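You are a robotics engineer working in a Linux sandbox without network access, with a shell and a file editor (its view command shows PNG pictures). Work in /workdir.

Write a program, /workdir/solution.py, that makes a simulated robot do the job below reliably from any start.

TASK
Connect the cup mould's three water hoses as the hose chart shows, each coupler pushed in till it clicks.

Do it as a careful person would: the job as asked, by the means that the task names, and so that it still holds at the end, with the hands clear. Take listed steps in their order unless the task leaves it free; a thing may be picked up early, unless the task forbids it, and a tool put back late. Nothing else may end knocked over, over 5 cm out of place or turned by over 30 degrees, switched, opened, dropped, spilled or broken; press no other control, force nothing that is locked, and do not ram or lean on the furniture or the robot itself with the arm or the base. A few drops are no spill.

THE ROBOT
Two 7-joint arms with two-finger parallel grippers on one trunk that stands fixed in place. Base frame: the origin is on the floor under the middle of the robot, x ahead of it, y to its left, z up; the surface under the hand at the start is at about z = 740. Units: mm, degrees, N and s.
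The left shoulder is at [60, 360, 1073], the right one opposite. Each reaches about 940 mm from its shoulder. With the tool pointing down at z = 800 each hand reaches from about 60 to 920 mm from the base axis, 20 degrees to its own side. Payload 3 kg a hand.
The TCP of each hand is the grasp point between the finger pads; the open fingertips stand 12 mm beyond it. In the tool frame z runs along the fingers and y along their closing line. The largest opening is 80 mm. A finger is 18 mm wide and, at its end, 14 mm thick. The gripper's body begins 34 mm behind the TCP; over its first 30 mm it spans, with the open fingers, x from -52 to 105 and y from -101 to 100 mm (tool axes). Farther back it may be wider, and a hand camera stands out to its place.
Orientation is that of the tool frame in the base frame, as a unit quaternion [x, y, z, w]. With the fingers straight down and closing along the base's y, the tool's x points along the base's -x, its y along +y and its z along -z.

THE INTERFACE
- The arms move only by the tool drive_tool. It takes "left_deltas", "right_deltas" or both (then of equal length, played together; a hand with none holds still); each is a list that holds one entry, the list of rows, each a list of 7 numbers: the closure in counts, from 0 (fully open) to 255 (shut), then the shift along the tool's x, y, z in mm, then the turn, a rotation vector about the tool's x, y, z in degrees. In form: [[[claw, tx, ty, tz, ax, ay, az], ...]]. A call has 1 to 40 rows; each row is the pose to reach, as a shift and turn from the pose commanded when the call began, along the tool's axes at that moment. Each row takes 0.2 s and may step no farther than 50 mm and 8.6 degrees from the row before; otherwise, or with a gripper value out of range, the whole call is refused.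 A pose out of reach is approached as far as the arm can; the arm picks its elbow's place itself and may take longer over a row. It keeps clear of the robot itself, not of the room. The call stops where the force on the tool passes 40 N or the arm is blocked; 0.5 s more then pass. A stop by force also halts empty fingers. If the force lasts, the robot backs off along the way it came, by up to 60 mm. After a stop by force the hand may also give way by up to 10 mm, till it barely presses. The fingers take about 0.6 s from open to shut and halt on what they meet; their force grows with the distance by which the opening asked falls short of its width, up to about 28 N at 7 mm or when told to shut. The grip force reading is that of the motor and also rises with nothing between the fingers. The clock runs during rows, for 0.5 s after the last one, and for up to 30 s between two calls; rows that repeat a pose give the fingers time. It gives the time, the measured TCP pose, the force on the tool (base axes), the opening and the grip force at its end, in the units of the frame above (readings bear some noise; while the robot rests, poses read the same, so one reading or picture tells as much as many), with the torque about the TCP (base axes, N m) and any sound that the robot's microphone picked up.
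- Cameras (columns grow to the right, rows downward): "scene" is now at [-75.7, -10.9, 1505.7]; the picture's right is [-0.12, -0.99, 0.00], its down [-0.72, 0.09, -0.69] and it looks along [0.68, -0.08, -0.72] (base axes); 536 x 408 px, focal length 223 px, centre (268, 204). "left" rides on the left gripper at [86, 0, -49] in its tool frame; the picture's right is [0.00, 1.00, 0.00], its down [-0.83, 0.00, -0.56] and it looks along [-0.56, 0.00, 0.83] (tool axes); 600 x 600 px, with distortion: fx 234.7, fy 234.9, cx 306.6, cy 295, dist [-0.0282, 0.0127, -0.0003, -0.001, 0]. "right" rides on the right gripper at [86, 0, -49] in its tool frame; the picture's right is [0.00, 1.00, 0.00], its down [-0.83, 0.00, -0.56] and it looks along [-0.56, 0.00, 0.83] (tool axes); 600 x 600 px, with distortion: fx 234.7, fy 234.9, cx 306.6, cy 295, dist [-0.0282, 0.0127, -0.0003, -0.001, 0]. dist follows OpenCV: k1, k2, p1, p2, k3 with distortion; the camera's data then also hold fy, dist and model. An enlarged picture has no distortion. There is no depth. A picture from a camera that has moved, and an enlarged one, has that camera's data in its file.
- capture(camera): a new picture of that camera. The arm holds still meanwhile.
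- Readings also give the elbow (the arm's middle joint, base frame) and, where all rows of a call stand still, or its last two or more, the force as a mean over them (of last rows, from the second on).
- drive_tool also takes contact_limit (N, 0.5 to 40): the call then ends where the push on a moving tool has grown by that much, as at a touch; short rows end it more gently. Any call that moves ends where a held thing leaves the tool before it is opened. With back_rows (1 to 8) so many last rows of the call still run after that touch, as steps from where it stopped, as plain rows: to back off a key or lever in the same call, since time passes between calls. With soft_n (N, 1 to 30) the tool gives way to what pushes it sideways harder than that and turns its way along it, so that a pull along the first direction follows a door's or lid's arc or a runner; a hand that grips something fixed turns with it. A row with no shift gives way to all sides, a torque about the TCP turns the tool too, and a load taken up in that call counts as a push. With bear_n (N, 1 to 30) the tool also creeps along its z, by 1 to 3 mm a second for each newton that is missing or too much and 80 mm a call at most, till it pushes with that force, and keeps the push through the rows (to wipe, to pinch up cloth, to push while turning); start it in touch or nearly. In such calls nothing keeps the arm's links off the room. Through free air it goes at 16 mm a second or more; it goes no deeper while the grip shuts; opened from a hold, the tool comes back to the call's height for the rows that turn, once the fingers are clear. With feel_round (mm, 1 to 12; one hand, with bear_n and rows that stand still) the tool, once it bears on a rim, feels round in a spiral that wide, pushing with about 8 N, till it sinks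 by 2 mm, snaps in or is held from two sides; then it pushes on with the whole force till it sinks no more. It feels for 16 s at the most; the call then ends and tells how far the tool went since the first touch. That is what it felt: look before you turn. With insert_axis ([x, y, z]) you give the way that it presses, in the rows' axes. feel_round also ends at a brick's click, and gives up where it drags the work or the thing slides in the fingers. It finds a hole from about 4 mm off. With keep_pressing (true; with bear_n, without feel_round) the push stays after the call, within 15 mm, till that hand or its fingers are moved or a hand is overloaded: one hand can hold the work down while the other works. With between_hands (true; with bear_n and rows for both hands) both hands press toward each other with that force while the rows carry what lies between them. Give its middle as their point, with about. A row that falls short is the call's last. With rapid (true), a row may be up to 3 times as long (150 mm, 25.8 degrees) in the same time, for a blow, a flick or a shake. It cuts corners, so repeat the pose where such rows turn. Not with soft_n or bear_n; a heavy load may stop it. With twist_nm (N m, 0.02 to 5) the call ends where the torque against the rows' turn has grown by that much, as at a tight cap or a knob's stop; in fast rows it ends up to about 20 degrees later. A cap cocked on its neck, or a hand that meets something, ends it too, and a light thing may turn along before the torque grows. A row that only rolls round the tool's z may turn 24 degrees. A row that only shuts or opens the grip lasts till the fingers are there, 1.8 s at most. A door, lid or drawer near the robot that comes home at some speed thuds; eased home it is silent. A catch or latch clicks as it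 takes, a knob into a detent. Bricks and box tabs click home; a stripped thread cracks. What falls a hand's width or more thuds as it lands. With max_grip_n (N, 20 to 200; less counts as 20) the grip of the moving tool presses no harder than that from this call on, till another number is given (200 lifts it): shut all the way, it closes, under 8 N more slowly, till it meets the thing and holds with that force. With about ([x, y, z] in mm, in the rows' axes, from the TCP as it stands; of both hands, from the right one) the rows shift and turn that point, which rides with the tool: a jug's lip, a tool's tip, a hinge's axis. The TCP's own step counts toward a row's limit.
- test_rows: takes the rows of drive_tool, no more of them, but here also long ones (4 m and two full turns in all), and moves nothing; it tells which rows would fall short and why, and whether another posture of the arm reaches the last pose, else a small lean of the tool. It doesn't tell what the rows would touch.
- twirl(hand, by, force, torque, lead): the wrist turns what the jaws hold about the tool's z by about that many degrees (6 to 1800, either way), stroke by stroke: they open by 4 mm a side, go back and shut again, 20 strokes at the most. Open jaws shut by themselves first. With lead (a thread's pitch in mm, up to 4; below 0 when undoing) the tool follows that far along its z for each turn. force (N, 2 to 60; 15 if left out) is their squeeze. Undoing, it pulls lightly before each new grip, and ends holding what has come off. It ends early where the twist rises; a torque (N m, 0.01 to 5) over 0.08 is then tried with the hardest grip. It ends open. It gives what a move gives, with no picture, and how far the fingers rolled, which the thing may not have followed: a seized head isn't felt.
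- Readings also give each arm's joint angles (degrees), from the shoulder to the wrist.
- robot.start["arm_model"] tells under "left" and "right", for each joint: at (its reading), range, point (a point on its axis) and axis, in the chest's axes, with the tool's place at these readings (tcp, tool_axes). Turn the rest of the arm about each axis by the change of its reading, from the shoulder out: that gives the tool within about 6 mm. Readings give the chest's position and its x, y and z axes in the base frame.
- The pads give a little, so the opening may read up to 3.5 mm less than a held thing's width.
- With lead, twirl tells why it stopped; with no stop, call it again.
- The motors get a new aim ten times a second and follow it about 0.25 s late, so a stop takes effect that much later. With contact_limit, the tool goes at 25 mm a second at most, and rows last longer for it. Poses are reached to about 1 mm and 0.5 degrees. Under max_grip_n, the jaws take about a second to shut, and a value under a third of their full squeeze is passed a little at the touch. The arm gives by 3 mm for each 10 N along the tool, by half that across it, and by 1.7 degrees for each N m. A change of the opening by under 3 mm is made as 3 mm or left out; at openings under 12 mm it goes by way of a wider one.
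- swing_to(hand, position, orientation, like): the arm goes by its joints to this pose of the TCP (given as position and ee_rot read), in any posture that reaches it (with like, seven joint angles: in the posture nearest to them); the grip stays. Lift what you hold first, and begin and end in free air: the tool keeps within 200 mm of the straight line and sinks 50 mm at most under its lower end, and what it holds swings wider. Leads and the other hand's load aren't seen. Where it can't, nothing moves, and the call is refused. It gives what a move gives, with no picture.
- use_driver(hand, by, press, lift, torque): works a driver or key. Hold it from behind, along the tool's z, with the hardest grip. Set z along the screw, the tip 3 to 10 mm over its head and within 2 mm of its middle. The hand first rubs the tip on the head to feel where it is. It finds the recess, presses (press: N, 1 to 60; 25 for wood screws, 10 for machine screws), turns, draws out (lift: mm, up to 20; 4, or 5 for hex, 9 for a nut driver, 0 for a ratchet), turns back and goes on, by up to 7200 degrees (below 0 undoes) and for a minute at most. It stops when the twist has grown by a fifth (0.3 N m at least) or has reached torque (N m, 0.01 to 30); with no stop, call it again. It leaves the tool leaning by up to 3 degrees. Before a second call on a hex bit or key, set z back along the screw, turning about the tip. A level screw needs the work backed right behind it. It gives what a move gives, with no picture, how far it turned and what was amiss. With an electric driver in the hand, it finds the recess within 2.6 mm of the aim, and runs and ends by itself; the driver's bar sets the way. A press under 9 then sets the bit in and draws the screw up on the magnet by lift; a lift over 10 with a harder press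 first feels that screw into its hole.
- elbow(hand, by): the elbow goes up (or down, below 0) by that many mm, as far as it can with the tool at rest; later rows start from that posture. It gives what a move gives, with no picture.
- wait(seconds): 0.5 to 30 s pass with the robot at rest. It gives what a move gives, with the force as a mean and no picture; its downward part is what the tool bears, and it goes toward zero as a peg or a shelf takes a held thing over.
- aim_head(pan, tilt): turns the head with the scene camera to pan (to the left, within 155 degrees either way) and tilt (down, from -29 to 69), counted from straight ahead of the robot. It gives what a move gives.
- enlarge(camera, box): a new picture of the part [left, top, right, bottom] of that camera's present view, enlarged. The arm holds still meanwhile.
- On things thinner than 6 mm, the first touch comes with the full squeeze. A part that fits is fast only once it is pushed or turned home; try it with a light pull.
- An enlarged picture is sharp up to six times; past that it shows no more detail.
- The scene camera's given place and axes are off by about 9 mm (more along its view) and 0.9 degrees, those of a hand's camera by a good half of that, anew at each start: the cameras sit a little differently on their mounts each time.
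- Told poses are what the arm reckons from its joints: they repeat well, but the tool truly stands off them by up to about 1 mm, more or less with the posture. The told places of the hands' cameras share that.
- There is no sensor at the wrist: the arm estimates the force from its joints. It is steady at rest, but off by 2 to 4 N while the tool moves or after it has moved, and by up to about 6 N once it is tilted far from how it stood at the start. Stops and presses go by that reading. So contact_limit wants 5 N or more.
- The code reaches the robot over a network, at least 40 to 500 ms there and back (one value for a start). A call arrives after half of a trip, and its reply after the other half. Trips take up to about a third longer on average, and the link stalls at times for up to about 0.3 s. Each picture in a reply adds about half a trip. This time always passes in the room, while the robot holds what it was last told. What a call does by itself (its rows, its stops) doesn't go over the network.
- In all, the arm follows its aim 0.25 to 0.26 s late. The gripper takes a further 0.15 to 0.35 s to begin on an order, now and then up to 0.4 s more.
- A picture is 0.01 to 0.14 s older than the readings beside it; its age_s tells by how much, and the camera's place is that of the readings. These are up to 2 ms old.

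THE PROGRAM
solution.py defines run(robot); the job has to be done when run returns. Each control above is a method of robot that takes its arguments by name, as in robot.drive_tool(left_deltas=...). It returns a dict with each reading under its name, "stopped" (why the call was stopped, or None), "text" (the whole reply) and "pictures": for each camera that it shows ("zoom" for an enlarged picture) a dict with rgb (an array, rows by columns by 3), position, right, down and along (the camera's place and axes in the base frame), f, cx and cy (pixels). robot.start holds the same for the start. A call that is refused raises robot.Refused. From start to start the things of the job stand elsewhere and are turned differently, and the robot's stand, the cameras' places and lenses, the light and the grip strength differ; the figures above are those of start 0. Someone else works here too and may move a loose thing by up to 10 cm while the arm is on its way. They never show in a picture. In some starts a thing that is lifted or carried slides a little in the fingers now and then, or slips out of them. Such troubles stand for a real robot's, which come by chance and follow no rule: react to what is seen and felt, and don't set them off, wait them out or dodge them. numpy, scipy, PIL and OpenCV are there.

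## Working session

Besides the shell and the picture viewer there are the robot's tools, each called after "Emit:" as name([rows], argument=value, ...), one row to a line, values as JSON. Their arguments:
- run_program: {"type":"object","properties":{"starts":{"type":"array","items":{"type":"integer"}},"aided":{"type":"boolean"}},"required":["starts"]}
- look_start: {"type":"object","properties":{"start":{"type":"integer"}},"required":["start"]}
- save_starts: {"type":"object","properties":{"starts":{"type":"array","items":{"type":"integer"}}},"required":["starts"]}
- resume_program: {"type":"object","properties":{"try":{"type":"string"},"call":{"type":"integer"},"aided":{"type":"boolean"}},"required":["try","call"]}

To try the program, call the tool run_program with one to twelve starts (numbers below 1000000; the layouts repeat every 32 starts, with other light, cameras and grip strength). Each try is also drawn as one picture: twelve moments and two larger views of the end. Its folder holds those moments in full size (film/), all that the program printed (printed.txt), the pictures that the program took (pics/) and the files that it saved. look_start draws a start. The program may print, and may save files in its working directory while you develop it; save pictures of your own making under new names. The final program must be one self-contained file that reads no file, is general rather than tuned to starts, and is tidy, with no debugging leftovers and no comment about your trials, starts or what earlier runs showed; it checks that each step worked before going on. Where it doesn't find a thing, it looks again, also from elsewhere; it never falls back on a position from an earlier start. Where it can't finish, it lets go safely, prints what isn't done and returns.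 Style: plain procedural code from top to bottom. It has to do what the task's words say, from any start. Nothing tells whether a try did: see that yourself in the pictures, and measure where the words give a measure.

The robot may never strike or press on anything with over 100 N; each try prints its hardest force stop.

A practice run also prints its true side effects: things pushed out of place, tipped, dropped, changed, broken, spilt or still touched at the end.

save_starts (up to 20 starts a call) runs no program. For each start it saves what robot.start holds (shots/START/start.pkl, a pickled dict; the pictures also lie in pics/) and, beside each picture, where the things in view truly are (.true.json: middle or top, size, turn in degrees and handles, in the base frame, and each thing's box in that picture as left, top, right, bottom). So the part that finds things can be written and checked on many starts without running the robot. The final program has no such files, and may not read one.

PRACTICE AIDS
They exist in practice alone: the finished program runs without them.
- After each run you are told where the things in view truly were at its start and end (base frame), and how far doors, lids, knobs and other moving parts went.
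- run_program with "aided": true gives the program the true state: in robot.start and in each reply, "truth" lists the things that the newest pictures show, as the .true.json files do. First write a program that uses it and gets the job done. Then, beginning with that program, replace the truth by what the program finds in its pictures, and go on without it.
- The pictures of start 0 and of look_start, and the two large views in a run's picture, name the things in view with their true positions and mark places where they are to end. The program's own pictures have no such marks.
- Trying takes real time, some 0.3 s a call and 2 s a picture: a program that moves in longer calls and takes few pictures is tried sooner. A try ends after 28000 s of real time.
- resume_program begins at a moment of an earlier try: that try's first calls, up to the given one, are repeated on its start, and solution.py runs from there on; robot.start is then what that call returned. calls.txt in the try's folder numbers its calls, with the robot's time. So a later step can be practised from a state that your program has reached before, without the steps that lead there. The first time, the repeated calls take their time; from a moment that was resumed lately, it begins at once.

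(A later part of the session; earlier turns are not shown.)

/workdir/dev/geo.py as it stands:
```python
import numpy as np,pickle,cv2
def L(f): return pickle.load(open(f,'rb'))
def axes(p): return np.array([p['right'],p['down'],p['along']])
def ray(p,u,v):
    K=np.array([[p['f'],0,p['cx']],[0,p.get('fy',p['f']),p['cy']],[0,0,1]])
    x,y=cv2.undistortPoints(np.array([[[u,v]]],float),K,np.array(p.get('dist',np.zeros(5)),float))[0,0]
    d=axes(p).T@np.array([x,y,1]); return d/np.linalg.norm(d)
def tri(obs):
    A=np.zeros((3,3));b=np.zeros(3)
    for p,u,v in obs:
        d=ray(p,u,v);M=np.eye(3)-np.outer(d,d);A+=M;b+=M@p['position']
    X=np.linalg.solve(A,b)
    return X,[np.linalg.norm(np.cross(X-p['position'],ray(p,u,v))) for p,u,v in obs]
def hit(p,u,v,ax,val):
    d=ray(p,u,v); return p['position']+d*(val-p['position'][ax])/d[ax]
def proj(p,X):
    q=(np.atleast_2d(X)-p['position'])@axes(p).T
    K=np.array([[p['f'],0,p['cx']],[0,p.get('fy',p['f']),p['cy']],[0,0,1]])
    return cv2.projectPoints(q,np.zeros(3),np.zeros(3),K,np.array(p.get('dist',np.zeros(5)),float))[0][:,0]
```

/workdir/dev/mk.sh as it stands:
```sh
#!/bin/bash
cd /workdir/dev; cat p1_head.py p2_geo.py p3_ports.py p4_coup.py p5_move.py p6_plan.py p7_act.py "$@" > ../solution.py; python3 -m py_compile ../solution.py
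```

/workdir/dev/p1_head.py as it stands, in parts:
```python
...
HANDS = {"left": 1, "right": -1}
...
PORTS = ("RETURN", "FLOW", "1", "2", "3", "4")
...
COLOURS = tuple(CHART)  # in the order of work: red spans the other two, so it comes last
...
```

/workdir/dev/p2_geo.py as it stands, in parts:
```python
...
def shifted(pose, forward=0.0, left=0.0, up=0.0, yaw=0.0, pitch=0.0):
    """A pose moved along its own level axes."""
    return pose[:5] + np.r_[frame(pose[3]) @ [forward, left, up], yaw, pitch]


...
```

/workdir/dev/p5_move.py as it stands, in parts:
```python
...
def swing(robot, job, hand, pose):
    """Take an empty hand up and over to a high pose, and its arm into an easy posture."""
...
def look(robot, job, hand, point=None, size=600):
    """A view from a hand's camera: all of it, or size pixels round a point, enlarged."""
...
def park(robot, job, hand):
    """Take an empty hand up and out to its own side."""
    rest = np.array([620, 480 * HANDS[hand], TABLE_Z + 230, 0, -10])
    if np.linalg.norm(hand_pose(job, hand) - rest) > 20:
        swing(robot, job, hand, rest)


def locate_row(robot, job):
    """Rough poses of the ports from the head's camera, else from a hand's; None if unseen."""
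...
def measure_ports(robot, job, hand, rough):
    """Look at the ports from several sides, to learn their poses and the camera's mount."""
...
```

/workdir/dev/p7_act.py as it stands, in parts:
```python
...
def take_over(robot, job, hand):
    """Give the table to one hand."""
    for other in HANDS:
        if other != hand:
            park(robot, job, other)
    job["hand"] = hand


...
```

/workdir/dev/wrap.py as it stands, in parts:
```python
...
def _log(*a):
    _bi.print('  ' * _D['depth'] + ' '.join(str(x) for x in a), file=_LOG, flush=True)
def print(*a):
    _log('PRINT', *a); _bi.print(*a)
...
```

```bash
cd /workdir/dev && cat p6_plan.py main.py wrap.py
```

```text
# ---------------------------------------------------------------- planning

HAND_POINTS = np.vstack([lattice([-10, 10], [-30, 0, 30], [-12]),
                         lattice([-10, 10], [-45, 45], [15]),
                         lattice([-30, 0, 30], range(-104, 105, 16), [36]),
                         lattice([42, 54], range(-48, 49, 16), [42]),
                         lattice(range(-108, -30, 19), range(-40, 41, 16), [33, 90])])


def obstacles(job):
    """Boxes, from the middle of the ports: the blocks on their plates, the chart behind
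    them and each coupler that is plugged in."""
    lefts = {name: relative(job["middle"], pose)[1] for name, pose in job["row"].items()}
    left, right = max(lefts.values()), min(lefts.values())
    boxes = [[(0, right - 38, -PORT_HEIGHT), (140, left + 38, BLOCK_HEIGHT - PORT_HEIGHT)],
             [(-6, right - 62, -PORT_HEIGHT), (146, left + 60, 18 - PORT_HEIGHT)],
             [(170, right, -PORT_HEIGHT), (300, left, 230)]]
    boxes += [[(-48, lefts[name] - 10, -10), (0, lefts[name] + 10, 10)] for name in job["plugged"]]
    return np.array(boxes)


def hand_fits(job, pose):
    """Whether a hand can come straight down to a pose without meeting anything fixed."""
    points = relative(job["middle"], place(pose, HAND_POINTS))[:, None]
    low, high = obstacles(job).transpose(1, 0, 2)
    return not np.any(np.all(points[..., :2] > low[:, :2] - 6, 2) & np.all(points < high + 6, 2))


def discs(ends):
    """What these ends and their hoses cover of the table, as rows of x, y, z and radius."""
    rows = [[*place(end["pose"], [at, 0, 0]), radius] for end in ends
            for at, radius in ((-20, 9), (-11, 9), (-2, 9), (6, 10), (20, 5))]
    rows += [[*pose[:3], HOSE_RADIUS] for end in ends for pose in end["hose"]]
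    return np.array(rows).reshape(-1, 4)


def finger_room(lying, grip, opening, ahead):
    """The least distance from what lies on the table to the strips where the fingers come
    down, each drawn out to that far ahead."""
    forward, left, _ = relative(np.r_[grip[:4], 0], lying).T
    along = np.maximum(-10 - forward, forward - ahead)
    across = np.abs(np.abs(left) - opening / 2 - 7) - 7
    distance = np.hypot(np.maximum(along, 0), np.maximum(across, 0)) + np.minimum(np.maximum(along, across), 0)
    return np.min(distance - lying[:, 3], initial=np.inf)


def grip_of(coupler):
    """The hand's pose that takes a coupler by its sleeve, ready for plugging."""
    x, y, z = place(coupler, [GRIP_AT - 1.5, 0, 0])
    return np.array([x, y, max(z + 4, TABLE_Z + 15.5), coupler[3], LEAN])


def loop_area(job, colour):
    """Corners of the part of the table over which a hose hangs once it is plugged in."""
    depth = 195 - np.linalg.norm(np.subtract(*[job["row"][name] for name in CHART[colour]])) / 4
    return np.vstack([place(job["row"][name], [[0, -15, 0], [0, 15, 0], [-depth, 0, 0]]) for name in CHART[colour]])


def clearance(pose, areas):
    """How far a coupler lies outside the convex hulls of all these areas."""
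    hulls = [cv2.convexHull(np.float32(area[:, :2])) for area in areas]
    return min([-cv2.pointPolygonTest(hull, (x, y), True) for hull in hulls
                for x, y, _ in place(pose, [[HOSE_AT, 0, 0], [TIP_AT, 0, 0]]).tolist()], default=np.inf)


def hanging_loops(job, colour):
    """The areas under the other hoses, as far as these are plugged in."""
    return [loop_area(job, other) for other in COLOURS if other != colour and job["plugged"] >= set(CHART[other])]


def hands_for(job, pose, name):
    """The hands that can take a coupler from that pose to a port, the nearer one first."""
    port, grip = job["row"][name], grip_of(pose)
    poses = (grip, shifted(grip, 30, 0, 135), shifted(port, -24, 0, 5, 0, LEAN))
    hands = sorted(HANDS, key=lambda hand: -HANDS[hand] * (2 * port[1] + pose[1]))
    return [hand for hand in hands if all(in_reach(hand, pose) for pose in poses) and hand_fits(job, grip)]


def choose(job, colour):
    """The next end to handle for a hose, its port and the areas that it should stay out of.
    An end of another hose that lies in the way comes first, and has no port."""
    own = [end for end in job["ends"] if end["colour"] == colour]
    names = [name for name in CHART[colour] if name not in job["plugged"]]
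    swept = np.vstack([loop_area(job, colour)] + [pose[:3] for end in own for pose in [end["pose"], *end["hose"]]])
    others = [end for end in job["ends"] if end["colour"] != colour and job["cleared"][colour] < 6]
    areas = [swept if len(names) == 2 else loop_area(job, colour)]
    blocking = [end for end in others if clearance(end["pose"], areas) < 15]
    if blocking:
        job["cleared"][colour] += 1
        end = max(blocking, key=lambda end: clearance(end["pose"], areas))
        return end, None, areas + hanging_loops(job, end["colour"])
    # The left end of the hose's bow goes to the left port, so that the hose gets no twist.
    own.sort(key=lambda end: -end["hose"][-1][3] - end["pose"][1] / 2)
    # The end that has to go away from the other one comes first, so that the hose is pulled.
    pulls = [np.linalg.norm(job["row"][name][:2] - other["pose"][:2]) for name, other in zip(names, own[::-1])]
    return own[np.argmax(pulls)], names[np.argmax(pulls)], hanging_loops(job, colour)


def free_places(job, end, name, areas):
    """Poses to lay an end down at, the best first: near, clear of the areas and the other
    hoses, within its own hose's length, and fit for taking it to its port if it has one."""
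    pose, colour = end["pose"], end["colour"]
    yaw = pose[3] + np.clip(np.clip(wrapped(pose[3]), -70, 70) - wrapped(pose[3]), -100, 100)
    spots = place(job["middle"], lattice(range(-235, -90, 15), range(-380, 381, 15), [SLEEVE_RADIUS - PORT_HEIGHT]))
    costs = np.abs(np.linalg.norm(spots - pose[:3], axis=1) - 50)
    if name:
        costs += 0.6 * np.linalg.norm(spots - place(job["row"][name], [-110, 0, 0]), axis=1)
    others = discs([dict(other, hose=[]) if other["colour"] == colour else other for other in job["ends"] if other is not end])
    costs += 8 * (42 - np.min(cdist(spots, others[:, :3]) - others[:, 3], 1, initial=42))
    span = np.linalg.norm(np.subtract(*[job["row"][port] for port in CHART[colour]]))
    for port in job["plugged"] & set(CHART[colour]):
        costs[np.linalg.norm(spots - place(job["row"][port], [-40, 0, 0]), axis=1) > span / 2 + 175] = np.inf
    for index in np.argsort(costs)[:np.isfinite(costs).sum()]:
        goal = np.r_[spots[index], yaw, 0]
        if clearance(goal, areas) > 35 and (name is None or hands_for(job, shifted(goal, 20), name)):
            yield goal


def plan_drag(job, end, name, areas, skip):
    """A hand, a grip on the hose near an end and where to take it; None if there is none."""
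    goals = list(itertools.islice(free_places(job, end, name, areas), 40))
    hose, lying = end["hose"], discs(job["ends"])
    for room, under_loop in ((3, 20), (0, 50), (-5, 110)):
        for index in range(3 + skip, min(len(hose) - 2, 34)):
            grip = np.r_[hose[index][:3], np.mean(hose[index - 1:index + 3], 0)[3:]]
            if finger_room(lying, grip, HOSE_OPENING, 10) < room:
                continue
            if clearance(grip, hanging_loops(job, end["colour"])) < -under_loop:
                continue
            for goal in goals:
                moved = np.r_[place(goal, relative(end["pose"], grip))[:2], grip[2], grip[3] + goal[3] - end["pose"][3], 0]
                for hand in sorted(HANDS, key=lambda hand: -HANDS[hand] * grip[1]):
                    for flip in sorted((0, 180), key=lambda flip: abs(wrapped(grip[3] + flip))):
                        way = [shifted(pose, up=HOSE_GRIP_HEIGHT, yaw=flip) for pose in np.linspace(grip, moved, 4)]
                        if all(in_reach(hand, pose) and abs(wrist_turn(hand, pose)) < 155 and hand_fits(job, pose) for pose in way):
                            return hand, way[0], way[-1]
    return None


def run(robot):
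    job = {"reading": robot.start, "mounts": dict.fromkeys(HANDS, np.zeros(6)), "ports": {}, "eyes": {},
           "plugged": set(), "popped": False, "cleared": dict.fromkeys(COLOURS, 0)}
    for hand in HANDS:
        park(robot, job, hand)
    rough = locate_row(robot, job)
    for hand in HANDS:
        take_over(robot, job, hand)
        if not (rough and measure_ports(robot, job, hand, rough)):
            park(robot, job, hand)
            print("Not done: the ports weren't found, so no hose is connected.")
            return
    job["row"] = {name: np.mean([job["ports"][hand][name] for hand in HANDS], 0) for name in PORTS}
    job["middle"] = shifted(np.mean([job["row"]["RETURN"], job["row"]["4"]], 0))

    failures = 0
    for _ in range(24):
        unfinished = [colour for colour in COLOURS if set(CHART[colour]) - job["plugged"]]
        if not unfinished or failures > 5:
            break
        failures = 0 if work_on(robot, job, unfinished[0], failures) else failures + 1
        if job["popped"] or len(job["plugged"]) == len(PORTS):
            check_plugged(robot, job)

    for hand in HANDS:
        park(robot, job, hand)
    missing = [f"{colour} at {name}" for colour in COLOURS for name in CHART[colour] if name not in job["plugged"]]
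    print("Not connected: " + ", ".join(missing) if missing else "All three hoses are connected.")


# ==== development wrapper (not part of the final program) ====
import pickle as _pk, time as _time, builtins as _bi
np.set_printoptions(precision=1, suppress=True, linewidth=220)
_LOG = open('log.txt', 'w'); _D = {'n': 0, 'v': 0, 'truth': None, 'depth': 0}
def _log(*a):
    _bi.print('  ' * _D['depth'] + ' '.join(str(x) for x in a), file=_LOG, flush=True)
def print(*a):
    _log('PRINT', *a); _bi.print(*a)
def _s(x):
    if isinstance(x, dict) and 'hose' in x: return f"{x['colour']}{_s(x['pose'][[0,1,3]].round().astype(int))}/{len(x['hose'])}/{x['hose'][-1][3]:.0f}"
    if isinstance(x, dict): return 'view%s' % x.get('id', '') if 'centre' in x else ('' if 'reading' in x else '{' + ','.join(f'{k}:{_s(v)}' for k, v in x.items()) + '}')
    if isinstance(x, (list, tuple)): return '(' + ' '.join(_s(y) for y in x) + ')'
    if isinstance(x, np.ndarray): return np.array2string(x, separator=',').replace(' ', '') if x.size < 10 else f'arr{x.shape}'
    if isinstance(x, (float, np.floating)): return f'{x:.2f}'
    if isinstance(x, _Proxy): return ''
    return str(x)
class _Proxy:
    def __init__(s, r): s.r = r; s.start = r.start; s.Refused = r.Refused
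    def __getattr__(s, name):
        def call(**kw):
            r = getattr(s.r, name)(**kw); _D['n'] += 1
            if r.get('truth') and name == 'enlarge': _D['truth'] = [t for t in r['truth'] if 'coupler' in t['name'] or t['name'].endswith(' hose')]
            if name == 'drive_tool':
                h = 'left' if 'left_deltas' in kw else 'right'; rows = kw[h + '_deltas'][0]
                extra = [l[:200] for l in r['text'].split('\n') if not l.startswith(('t:', 'stops so', 'left_', 'right_', 'chest', 'head')) and 'joints allow' not in l]
                _log(f"#{_D['n']} t={r['t']} {h[0]} n={len(rows)} c={rows[-1][0]}", _s(hand_pose({'reading': r}, h)), 'F', _s(np.array(r[h + '_force'])), 'op', r[h + '_opening'], 'j', _s(np.round(r[h + '_joint angles']).astype(int)), {k: v for k, v in kw.items() if 'deltas' not in k and k != 'insert_axis'} or '', extra or '')
            elif name == 'swing_to':
                h = kw['hand']; _log(f"#{_D['n']} t={r['t']} swing {h[0]}", _s(hand_pose({'reading': r}, h)), 'j', _s(np.round(r[h + '_joint angles']).astype(int)), r['stopped'] or '')
            elif name == 'test_rows':
                if 'short' in r['text']: _log(f"#{_D['n']} test", r['text'][:150])
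            return r
        return call
def _truth(colour, pose):
    if not _D['truth']: return ''
    T = [t for t in _D['truth'] if t['name'].endswith((colour or '') + ' coupler')]
    if not T: return ''
    c = place(pose, [-1.5, 0, 0]); t = min(T, key=lambda t: np.linalg.norm(t['centre'] - c))
    return f"err {_s(c - t['centre'])} tilt {t['tilt']}"
def _trace(name):
    f = globals()[name]
    def g(*a, **k):
        if name in _OUTER: _log('>', name, *[_s(x) for x in a]); _D['depth'] += 1
        try: out = f(*a, **k)
        finally:
            if name in _OUTER: _D['depth'] -= 1
        if name == 'look':
            out['id'] = _D['n']; pic = dict(out['picture']); pic['rgb'] = cv2.imencode('.png', pic['rgb'])[1]
            _pk.dump(dict(pic=pic, mount=a[1]['mounts'][a[2]], hand=out['hand'], opening=out['opening'], which=a[2], truth=_D['truth'], ports=a[1]['ports'].get(a[2]), plugged=set(a[1].get('plugged', ()))), open(f"v{_D['n']:03d}.pkl", 'wb'))
        else:
            _log('<' if name in _OUTER else '=', name, *([] if name in _OUTER else [_s(x)[:40] for x in a]), '->', _s(out)[:420], _truth(a[1], out[0]) if name == 'fit_coupler' else _truth(None, held_pose(a[0]['hand'], out[0])) if name == 'fit_held' else '')
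        return out
    globals()[name] = g
_OUTER = [n for n in ('measure_ports', 'survey', 'put_back', 'pick_up', 'plug_in', 'lay_aside', 'push_home', 'work_on', 'check_plugged', 'line_up') if n in globals()]
for _n in _OUTER + [n for n in ('look', 'calibrate', 'fit_coupler', 'fit_held', 'choose', 'plan_drag', 'gap_at', 'centre_on_hose', 'read_chart') if n in globals()]: _trace(_n)
_run = run
def run(robot):
    p = _Proxy(robot); _run(p)
    _log('END calls', _D['n'])
```

```bash
cd /workdir/dev && cat p7_act.py; cat sm.sh calls.sh lg.sh sv.py
```

```text
# ---------------------------------------------------------------- handling the hoses

def hidden_bodies(job):
    return [place(job["middle"], lattice(*zip(low - 3, high + 3))) for low, high in obstacles(job)]


def take_over(robot, job, hand):
    """Give the table to one hand."""
    for other in HANDS:
        if other != hand:
            park(robot, job, other)
    job["hand"] = hand


def survey(robot, job, colour):
    """The loose hose ends, seen from above; from other sides too till all of one colour show."""
    hand, best = job["hand"], []
    wanted = {other: len(set(names) - job["plugged"]) for other, names in CHART.items()}

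    def missing(ends):
        return wanted[colour] - sum(end["colour"] == colour for end in ends)

    for back, left, up in ((190, 30, 250), (220, 220, 200), (250, -110, 200), (80, 120, 250)):
        swing(robot, job, hand, shifted(job["middle"], -back, left * HANDS[hand], up, 0, -15))
        view, ends = look(robot, job, hand), []
        found = [(other, pose) for other, pose, _ in find_couplers(view, hidden_bodies(job))
                 if np.all(np.abs(relative(job["middle"], pose)[:2] + [80, 0]) < [300, 480])]
        for other in COLOURS:
            poses = [pose for seen, pose in found if seen == other][:wanted[other]]
            ends += [{"colour": other, "pose": pose, "hose": trace_hose(view, other, pose)} for pose in poses]
        best = min(best, ends, key=missing)
        if not missing(best):
            return best
    return None


def grab(robot, job, hand, grip, opening, width):
    """Come down on a thing of that width and shut the fingers. False if it isn't held."""
    if move(robot, job, hand, [shifted(grip, up=55), shifted(grip, up=24)], opening, 25):
        move(robot, job, hand, [shifted(grip, up=3), shifted(grip, up=1.5), grip], opening, 4, contact_limit=8)
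        if hand_pose(job, hand)[2] < grip[2] + 4 and -4 < set_fingers(robot, job, hand, 0) - width < 1.5:
            return True
    let_go(robot, job, hand, opening)
    return False


def let_go(robot, job, hand, opening):
    """Open the fingers a little and draw them out upward."""
    set_fingers(robot, job, hand, opening + 4)
    pose = hand_pose(job, hand)
    move(robot, job, hand, [shifted(pose, up=25), shifted(pose, up=80)], opening + 4, 20)


def lay_down(robot, job, hand, grip, opening):
    move(robot, job, hand, [shifted(grip, up=2)], 0, 4, contact_limit=8)
    let_go(robot, job, hand, opening)


def lay_aside(robot, job, end, name, areas, skip):
    """Take a hose behind its coupler and draw that end to a free place."""
    plan = plan_drag(job, end, name, areas, skip)
    if plan is None:
        return False
    hand, grip, goal = plan
    take_over(robot, job, hand)
    move(robot, job, hand, [shifted(grip, 40, 0, 125)], 80)
    spot = shifted(grip, up=-HOSE_GRIP_HEIGHT)
    spot = centre_on_hose(look(robot, job, hand, spot[:3], 280), end["colour"], spot)
    if spot is None:
        return False
    grip = shifted(spot, up=HOSE_GRIP_HEIGHT)
    move(robot, job, hand, [shifted(grip, up=110)], HOSE_OPENING)
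    if not grab(robot, job, hand, grip, HOSE_OPENING, 2 * HOSE_RADIUS):
        return False
    arrived = move(robot, job, hand, [shifted(grip, up=16), shifted(goal, up=24)], 0, 12)
    lay_down(robot, job, hand, np.r_[hand_pose(job, hand)[:2], goal[2], hand_pose(job, hand)[3:]], SLEEVE_OPENING)
    return arrived


def pick_up(robot, job, hand, end):
    """Look closely at a coupler and take it by its sleeve. Tells "held", "blocked" or "gone"."""
    colour, pose = end["colour"], end["pose"]
    if not move(robot, job, hand, [shifted(pose, 30, 0, 135, 0, LEAN)], 80):
        return "blocked"
    top = look(robot, job, hand, pose[:3], 280)
    near = [found for seen, found, _ in find_couplers(top, hidden_bodies(job))
            if seen == colour and np.linalg.norm(found[:3] - pose[:3]) < 25]
    if not near:
        return "gone"
    pose = near[0]
    if not hand_fits(job, grip_of(pose)):
        return "blocked"
    move(robot, job, hand, [shifted(grip_of(pose), up=up) for up in (110, 60)], SLEEVE_OPENING)
    pose, misfit = fit_coupler([top, look(robot, job, hand, pose[:3], 200)], colour, pose)
    if misfit > -0.6:
        return "gone"
    if abs(pose[4]) > 20 or not hand_fits(job, grip_of(pose)):
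        return "blocked"
    return "held" if grab(robot, job, hand, grip_of(pose), SLEEVE_OPENING, 2 * SLEEVE_RADIUS) else "gone"


def holding(job, hand):
    return abs(job["reading"][hand + "_opening"] - 2 * SLEEVE_RADIUS) < 4


def seat_now(robot, job, hand, expected, play):
    """How the coupler sits in the fingers; None if it is gone or too far askew to be plugged."""
    if not holding(job, hand):
        return None
    seat, clearness = fit_held(look(robot, job, hand, hand_pose(job, hand)[:3], 200), expected, play)
    return seat if clearness > 1.0 and -33 < seat[3] < -5 else None


def aim_at(port, seat, gap, left=0.0, up=0.0):
    """The hand's pose that holds the coupler level, its tip that far before a port."""
    pose = np.r_[0, 0, 0, port[3], np.clip(-seat[3], 10, 30)]
    pose[:3] = place(port, [-gap, left, up]) - place(held_pose(pose, seat), [TIP_AT, 0, 0])
    return pose


def carry(robot, job, hand, colour, port, seat):
    """Bring the held coupler before its port. A hose that trails goes round those that hang."""
    start, goal = hand_pose(job, hand), shifted(aim_at(port, seat, 30), -25, 0, 40)
    forward, left, _ = relative(goal, start)
    between = [name for name in job["plugged"] - set(CHART[colour])
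               if min(left, 0) - 30 < relative(goal, job["row"][name])[1] < max(left, 0) + 30]
    way = [shifted(goal, min(forward, -30), left, 0, start[3] - goal[3])]
    if between and not job["plugged"] & set(CHART[colour]):
        lane = min(forward, -125)
        way = [shifted(goal, lane, left, 0, start[3] - goal[3]), shifted(goal, lane, 0.15 * left)]
    return move(robot, job, hand, way + [goal], 0, 15)


def push_home(robot, job, hand):
    """Push a coupler that has entered its port till it clicks, rocking it if it binds."""
    for rock, force in ((0, 22), (1.2, 25), (2.2, 28)):
        start = hand_pose(job, hand)
        way = [shifted(start, 0.7 * k, rock * np.sin(1.2 * k), 0.05 * k + rock * np.cos(1.2 * k)) for k in range(1, 31)]
        move(robot, job, hand, way, 0, contact_limit=force)
        if heard(job, "snap") or heard(job, "click"):
            return True
    return False


def plug_in(robot, job, hand, colour, port):
    """Take the coupler just gripped to its port and push it home. False if it didn't click."""
    move(robot, job, hand, [shifted(hand_pose(job, hand), up=60)], 0, 12)
    seat = seat_now(robot, job, hand, SEAT, 6)
    if seat is None or not carry(robot, job, hand, colour, port, seat):
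        return False
    for left, up in ((0, 1.2), (0, 3), (1.8, 0.5), (-1.8, 0.5)):
        move(robot, job, hand, [aim_at(port, seat, 30)], 0, 6)
        seat = seat_now(robot, job, hand, seat, 6)
        if seat is None:
            return False
        for gap, step in ((6, 5), (-14, 1.2)):
            move(robot, job, hand, [aim_at(port, seat, ahead, left, up) for ahead in (gap + 14, gap)], 0, step,
                 contact_limit=9)
        depth = relative(port, held_pose(hand_pose(job, hand), seat))[0] + TIP_AT
        if depth > 3 and holding(job, hand) and push_home(robot, job, hand):
            return True
    return False


def put_back(robot, job, hand, end, name, areas):
    """Lay the held coupler down where it can be gripped afresh."""
    pose = hand_pose(job, hand)
    if holding(job, hand):
        taken_at, end["pose"] = grip_of(end["pose"]), pose
        goals = (grip_of(goal) for goal in free_places(job, end, name, areas))
        grip = next((goal for goal in goals if in_reach(hand, goal)), taken_at)
        clear = shifted(pose, -25) if relative(job["middle"], pose)[0] > -50 else pose
        high = [np.r_[each[:2], TABLE_Z + 95, each[3], LEAN] for each in (clear, grip)]
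        if move(robot, job, hand, [clear, *high, shifted(grip, up=30)], 0, 12):
            move(robot, job, hand, [shifted(grip, up=2)], 0, 4, contact_limit=8)
    let_go(robot, job, hand, SLEEVE_OPENING)


def check_plugged(robot, job):
    """Look at each coupler that was plugged in. One that has crept out is pushed home again,
    and one that is gone is struck off."""
    job["popped"] = False
    for name in sorted(job["plugged"], key=lambda name: -HANDS[job["hand"]] * job["row"][name][1]):
        hand = "left" if job["row"][name][1] > 0 else "right"
        colour = next(colour for colour in COLOURS if name in CHART[colour])
        port = job["ports"][hand][name]
        take_over(robot, job, hand)
        now = hand_pose(job, hand)
        move(robot, job, hand, [shifted(now, up=max(port[2] + 110 - now[2], 0)), shifted(port, 25, 0, 110, 0, LEAN)], 80)
        gap = gap_at(look(robot, job, hand, place(port, [-20, 0, 0]), 220), colour, port)
        if gap is not None and gap < 2.5:
            continue
        job["plugged"].remove(name)
        if gap is not None:
            grip = grip_of(shifted(port, -SHOULDER_AT - gap))
            move(robot, job, hand, [shifted(grip, up=100)], SLEEVE_OPENING)
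            if grab(robot, job, hand, grip, SLEEVE_OPENING, 2 * SLEEVE_RADIUS):
                if push_home(robot, job, hand):
                    job["plugged"].add(name)
                let_go(robot, job, hand, SLEEVE_OPENING)


def work_on(robot, job, colour, failures):
    """Do the next step for a hose: plug an end in, or first make room. False if it failed."""
    job["ends"] = survey(robot, job, colour)
    if job["ends"] is None:
        return False
    end, name, areas = choose(job, colour)
    free = clearance(end["pose"], areas) > 0 and finger_room(discs(job["ends"]), grip_of(end["pose"]), SLEEVE_OPENING, 30) > 1
    hands = hands_for(job, end["pose"], name) if name and free else []
    if hands and failures % 3 != 2:
        hand = hands[failures // 3 % len(hands)]
        take_over(robot, job, hand)
        outcome = pick_up(robot, job, hand, end)
        if outcome == "held" and plug_in(robot, job, hand, colour, job["ports"][hand][name]):
            job["plugged"].add(name)
            let_go(robot, job, hand, SLEEVE_OPENING)
            return True
        if outcome == "held":
            put_back(robot, job, hand, end, name, areas)
        if outcome != "blocked":
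            return False
    return lay_aside(robot, job, end, name, areas, 3 * (failures // 2))
#!/bin/bash
# one line per step
/workdir/dev/lg.sh $1 | python3 -c "
import sys,re
o=''
for l in sys.stdin:
    l=l.strip()
    if l.startswith('> work_on') or l.startswith('> check_pl'): print(o); o='CHECK' if 'check' in l else ''
    elif l.startswith('#'):
        n=l.split()[0]
        if 'passed its' in l: o+=' STOP'+n+'@'+re.search(r'limit at (\d+)',l)[1]
        elif 'stopped' in l and 'changed by' not in l: o+=' LEFT'+n
        if 'out of reach' in l: o+=' REACH'+n
        if 'heard' in l: o+=' '+re.search(r'heard: ([^\x27]*)',l)[1]+n
    elif l.startswith('< survey'): o+='v%d'%(int(n[1:])+1)+(' NONE' if 'None' in l else '')
    elif l.startswith('= choose'): o+=' '+' '.join(l.split('-> (')[1].split()[:2])
    elif l.startswith('= plan_drag'): o+=' drag'+re.sub(r'\.\d','',l.split('->')[1])
    elif l.startswith('= fit_held'): o+=' '+re.sub(r'\) err.*tilt ','/',l.split('-> (')[1]).replace(' ','')
    elif l.startswith('= gap_at'): o+=l.split('->')[1]
    elif l.startswith('= centre_on') and 'None' in l: o+=' nohose'
    elif l.startswith('< pick_up'): o+=l.split('->')[1]
    elif l.startswith('<') and 'False' in l: o+=' !'+l.split()[1]
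    elif l.startswith(('PRINT','END')): o+=' '+l
print(o)
"
#!/bin/bash
/workdir/dev/lg.sh $1 | sed 's/^ *//' | awk -v a=$2 -v b=$3 '/^#/{n=substr($1,2)+0} n>=a&&n<=b' | cut -c1-${4:-170}
#!/bin/bash
sed -E "s/'stops so far[^']*',? ?//; s/\[\]//; s/ j \[[-0-9,]*\]//; s/the force on the tool //; s/; the commanded pose.*//; s/\(the readings are from after the stop\)//; s/\.,/,/g; s/\.\]/]/g" /workdir/runs/$1/log.txt
# top-down sheet of the survey views: sv.py run[:n,n..] ...
from dv import *
K=float(os.environ.get('K',2)); ims=[]
for a in sys.argv[1:]:
    run=a.split(':')[0]
    if ':' in a: ns=eval('['+a.split(':')[1]+']')
    else: ns=[int(n)+1 for n in re.findall(r'#(\d+) t=\S+ swing .*\n\s*< survey',open(f'/workdir/runs/{run}/log.txt').read())]
    for n in ns:
        v=W(run,n); row=v['ports']; job=dict(row=row,middle=np.mean([row['RETURN'],row['4']],0),plugged=set(v['plugged']))
        xs,ys=np.arange(100,-400,-K),np.arange(384,-384,-K)
        g=place(job['middle'],lattice(xs,ys,[-44])).reshape(len(xs),-1,3)
        px=project(v,g).astype(np.float32); im=cv2.remap(v['picture']['rgb'][:,:,::-1].copy(),px[...,0],px[...,1],1); t=''
        def P(p): q=relative(job['middle'],p); return (int((384-q[1])/K),int((100-q[0])/K))
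        if os.environ.get('F'):
            F=find_couplers(v,hidden_bodies(job)); t=' '.join(f'{c[:3]}{s:.1f}' for c,_,s in F)
            for k,(c,p,s) in enumerate(F):
                for h in trace_hose(v,c,p): cv2.circle(im,P(h),1,(0,255,0) if k%2 else (255,255,0),-1)
                cv2.line(im,P(p),P(shifted(p,40)),(255,255,255))
        ims.append(lab(im,f'{run[9:]}:{n} {t}'))
sheet(ims,int(1540/ims[0].shape[1]))
```

```bash
cd /workdir/dev && cat lay.py dv.py t7.py; ls ../shots ../runs ../v | head -120; for s in 1 22 12; do echo == $s; ./sm.sh 012_start$s; done
```

```text
from geo import *
import json
np.set_printoptions(precision=0,suppress=True)
def blobs(m,amin=4):
    n,l,s,c=cv2.connectedComponentsWithStats(m.astype(np.uint8)); return [(c[i],s[i,4]) for i in range(1,n) if s[i,4]>=amin]
out={}
for i in range(32):
    s=L(f'/workdir/shots/{i}/start.pkl'); res=[]
    for c,p in s['pictures'].items():
        im=p['rgb'].astype(np.float32)+8; R,G,B=im[...,0],im[...,1],im[...,2]
        red=(R>1.6*G); blue=(B>1.5*R); yel=(G>1.4*B)&(R>G)&(R<1.6*G)
        for cr,ar in blobs(red):
            for cb,ab in blobs(blue):
                a=hit(p,*cr,2,818);b=hit(p,*cb,2,818)
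                if abs(np.linalg.norm(a-b)-64)<10 and a[1]-b[1]>50:
                    m=(a+b)/2
                    q=proj(p,[m+[0,0,-30],m+[0,0,-55],m+[0,20,-55],m+[0,-20,-55]]).round().astype(int)
                    if q.min()>=0 and q[:,0].max()<im.shape[1] and q[:,1].max()<im.shape[0] and yel[q[:,1],q[:,0]].mean()>0.7:
                        res.append((c,m[:2],round(np.degrees(np.arctan2(-(a-b)[0],(a-b)[1])))))
    print(i,*[f'{c} {m} {y}' for c,m,y in res])
import pickle,glob,time,sys,os
for f in sorted(glob.glob('/workdir/dev/p[0-9]_*.py')): exec(open(f).read())
np.set_printoptions(precision=1,suppress=True,linewidth=200)
def L(f): return pickle.load(open(f,'rb'))
def W(run,n):
    D=L(f'/workdir/runs/{run}/v{n:03d}.pkl');D['pic']['rgb']=cv2.imdecode(D['pic']['rgb'],1)
    return dict(view_of(D['pic'],D['mount']),**{k:D[k] for k in ('hand','opening','truth','ports','which','plugged')})
def draw(v,pose,size=200,half=40,name=None):
    im=v['picture']['rgb'][:,:,::-1].copy() if name is None else cv2.cvtColor(np.uint8(v[name]*255),cv2.COLOR_GRAY2BGR)
    if pose is None: return cv2.resize(im,(size,size),interpolation=cv2.INTER_AREA)
    A=frame(*pose[3:6])
    for l,p in COUPLER_PARTS: cv2.polylines(im,[outline(v,pose[:3]+p@A.T)],True,(0,255,0) if l==1 else (255,255,255),1,cv2.LINE_AA,4)
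    c=project(v,pose[:3]-A[:,0]*5);s=size/(2*half*v['f']/((pose[:3]-v['at'])@v['axes'][2]))
    return cv2.warpAffine(im,np.array([[s,0,size/2-s*c[0]],[0,s,size/2-s*c[1]]]),(size,size))
def sheet(ims,cols,name='a'):
    ims=list(ims)
    while len(ims)%cols: ims.append(ims[0]*0)
    cv2.imwrite(f'/workdir/v/{name}.png',np.vstack([np.hstack(ims[i:i+cols]) for i in range(0,len(ims),cols)]))
def lab(im,t):
    im=im.copy();cv2.putText(im,str(t),(3,14),0,.5,(0,255,255),1,cv2.LINE_AA);return im
import re
def held(run):
    return [(int(a),b) for a,b in re.findall(r'= fit_held view(\d+) (\w+)',open(f'/workdir/runs/{run}/log.txt').read())]
from dv import *
ims=[]
for run,n in [(a.split(':')[0],int(a.split(':')[1])) for a in sys.argv[1:]]:
    v=W(run,n); row=v['ports']; job=dict(row=row,middle=np.mean([row['RETURN'],row['4']],0),plugged=set(v['plugged']),cleared=dict.fromkeys(COLOURS,0))
    t=time.time(); F=find_couplers(v,hidden_bodies(job)); ends=[]
    for c,p,s in F: ends.append(dict(colour=c,pose=p,hose=trace_hose(v,c,p),view=v,mates=[q for d,q,_ in F if d==c and q is not p]))
    col=[c for c in COLOURS if set(CHART[c])-job['plugged']][0]
    g=place(job['middle'],lattice(np.arange(120,-380,-1.25),np.arange(480,-480,-1.25),[-44])).reshape(400,-1,3)
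    px=project(v,g).astype(np.float32); im=cv2.remap(v['picture']['rgb'][:,:,::-1].copy(),px[...,0],px[...,1],1)
    def P(p): q=relative(job['middle'],p); return (int((480-q[1])/1.25),int((120-q[0])/1.25))
    for k,e in enumerate(ends):
        for h in e['hose']: cv2.circle(im,P(h),1,(0,255,0) if k%2 else (255,255,0),-1)
        cv2.line(im,P(e['pose']),P(shifted(e['pose'],40)),(255,255,255))
    try:
        end,name,areas=choose(job,col,ends); hs=name and hands_for(job,end['pose'],name); plan=plan_drag(job,end,name,areas,0)
        for a in areas: cv2.polylines(im,[cv2.convexHull(np.array([P(p) for p in a]))],True,(255,0,255))
        cv2.circle(im,P(end['pose']),15,(0,255,255))
        if plan: cv2.arrowedLine(im,P(plan[1]),P(plan[2]),(0,255,255),2)
    except Exception as e: name=hs=repr(e)[:30]
    ims.append(lab(im,f'{run}:{n} {name} {hs} {time.time()-t:.1f}s '+' '.join(f'{s:.1f}' for _,_,s in F)))
sheet(ims,2)
../runs:
002_start1
004_start0
005_start0
006_start0
007_start0
007_start1
007_start10
007_start12
007_start17
007_start6
008_start11
008_start2
009_start10
009_start11
009_start4
010_start11
011_start10
011_start11
011_start2
011_start4
012_start1
012_start10
012_start11
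012_start12
012_start22
012_start3

../shots:
0
1
10
11
12
13
14
15
16
17
18
19
2
20
21
22
23
24
25
26
27
28
29
3
30
31
4
5
6
7
8
9

../v:
a.png
scene0.png
scene1.png
== 1

v30 blue[616,157,-12]/2/-18 None drag None !lay_aside !work_on
v33 blue[614,158,-20]/2/-8 None drag None !lay_aside !work_on
v36 blue[614,158,-20]/2/-8 None drag None !lay_aside !work_on
v39 blue[614,158,-20]/2/-8 None drag None !lay_aside !work_on
v42 blue[614,158,-20]/2/-8 None drag None !lay_aside !work_on
v45 blue[614,158,-20]/2/-8 None drag None !lay_aside !work_on PRINT Not connected: black at 2, black at 4, blue at FLOW, blue at 1, red at RETURN, red at 3 END calls 47
== 22

v30 red[668,-223,-12]/77/156 None drag (right [625,-217,753,-9,0] [584,-75,753,-9,0])
v43 black[459,-90,156]/62/-6 2 held [0,-0.1,-5.9,-15.9]1.69/89 [1,-0.2,-6.4,-12.9]1.48/93 snap#58
v72 NONE !work_on
v84 NONE !work_on
v96 NONE !work_on
v108 NONE !work_on
v120 NONE !work_on
v132 NONE !work_on PRINT Not connected: black at 4, blue at FLOW, blue at 1, red at RETURN, red at 3 END calls 134
== 12

v40 blue[532,-84,-4]/63/-166 None drag (right [386,-69,753,-1,0] [422,-19,753,-1,0])
v53 blue[562,-57,-12]/63/-180 None drag (right [518,-45,753,-10,0] [524,7,753,-10,0]) !lay_aside !work_on
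v63 blue[564,-55,-12]/63/-180 None drag (right [519,-45,753,-7,0] [523,5,753,-7,0]) !lay_aside !work_on
v73 blue[562,-55,-12]/63/-180 None drag (right [412,-27,753,-11,0] [432,23,753,-11,0])
v86 blue[568,-38,-20]/63/-182 None drag (right [526,-21,753,-17,0] [555,27,753,-17,0]) !lay_aside !work_on
v96 blue[568,-36,-20]/63/-188 None drag (right [525,-21,753,-14,0] [555,25,753,-14,0]) !lay_aside !work_on
v106 black[542,-168,-44]/45/-200 4 drag (right [474,-104,753,-44,0] [500,-150,753,-44,0])
v119 black[564,-198,-44]/43/-164 4 held [-0.2,0.1,-7,-16.1]1.60/89 [-0.6,0,-6.3,-16.2]1.51/91 snap#134
v139 black[633,-70,36]/72/114 2 held [2.4,0.2,-5.5,-17.6]1.76/88 [1.6,-0.1,-5.2,-17.6]1.53/90 snap#154
v159 blue[584,96,-4]/63/146 FLOW held [-0.8,-0.1,-5.5,-15.1]1.73/90 [-1.2,0.5,-5.5,-15.2]1.63/91 snap#176
v181 blue[550,-92,-68]/70/-194 1 held [-1.6,-0,-5.9,-14.5]1.58/91 [-2.6,-0.1,-5.6,-14.6]1.65/90 snap#198
v203 red[661,-185,-28]/77/143 RETURN drag (right [565,-132,753,-29,0] [427,-26,753,-29,0]) !lay_aside !work_on
v213 red[661,-187,-28]/77/143 RETURN drag (right [566,-132,753,-29,0] [428,-24,753,-29,0]) !lay_aside !work_on
v223 red[661,-187,-28]/77/143 RETURN drag (right [566,-132,753,-29,0] [428,-24,753,-29,0]) !lay_aside !work_on
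v233 red[661,-187,-28]/77/143 RETURN drag (right [566,-132,753,-29,0] [428,-24,753,-29,0]) !lay_aside !work_on
v243 red[661,-187,-28]/77/143 RETURN drag (right [566,-132,753,-29,0] [428,-24,753,-29,0]) !lay_aside !work_on
v253 red[661,-185,-28]/77/143 RETURN drag (right [570,-134,753,-29,0] [432,-28,753,-29,0]) !lay_aside !work_on PRINT Not connected: red at RETURN, red at 3 END calls 262
```

```bash
cd /workdir/dev && cat > x3.py <<'EOF'


def run(robot):
    job = {"reading": robot.start, "mounts": dict.fromkeys(HANDS, np.zeros(6)), "ports": {}, "eyes": {},
           "plugged": set(), "popped": False, "cleared": dict.fromkeys(COLOURS, 0)}
    for hand in HANDS:
        park(robot, job, hand)
    rough = locate_row(robot, job)
    for hand in HANDS:
        take_over(robot, job, hand)
        if not (rough and measure_ports(robot, job, hand, rough)):
            park(robot, job, hand)
            print("Not done: the ports weren't found, so no hose is connected.")
            return
    job["row"] = {name: np.mean([job["ports"][hand][name] for hand in HANDS], 0) for name in PORTS}
    job["middle"] = shifted(np.mean([job["row"]["RETURN"], job["row"]["4"]], 0))
    hand = "right"
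    for back, left, up in ((190, 30, 250), (220, 220, 200), (250, -110, 200)):
        swing(robot, job, hand, shifted(job["middle"], -back, left * HANDS[hand], up, 0, -15))
        look(robot, job, hand)
        _log('< survey')
EOF
./mk.sh x3.py wrap.py
```

```text
(no output)
```

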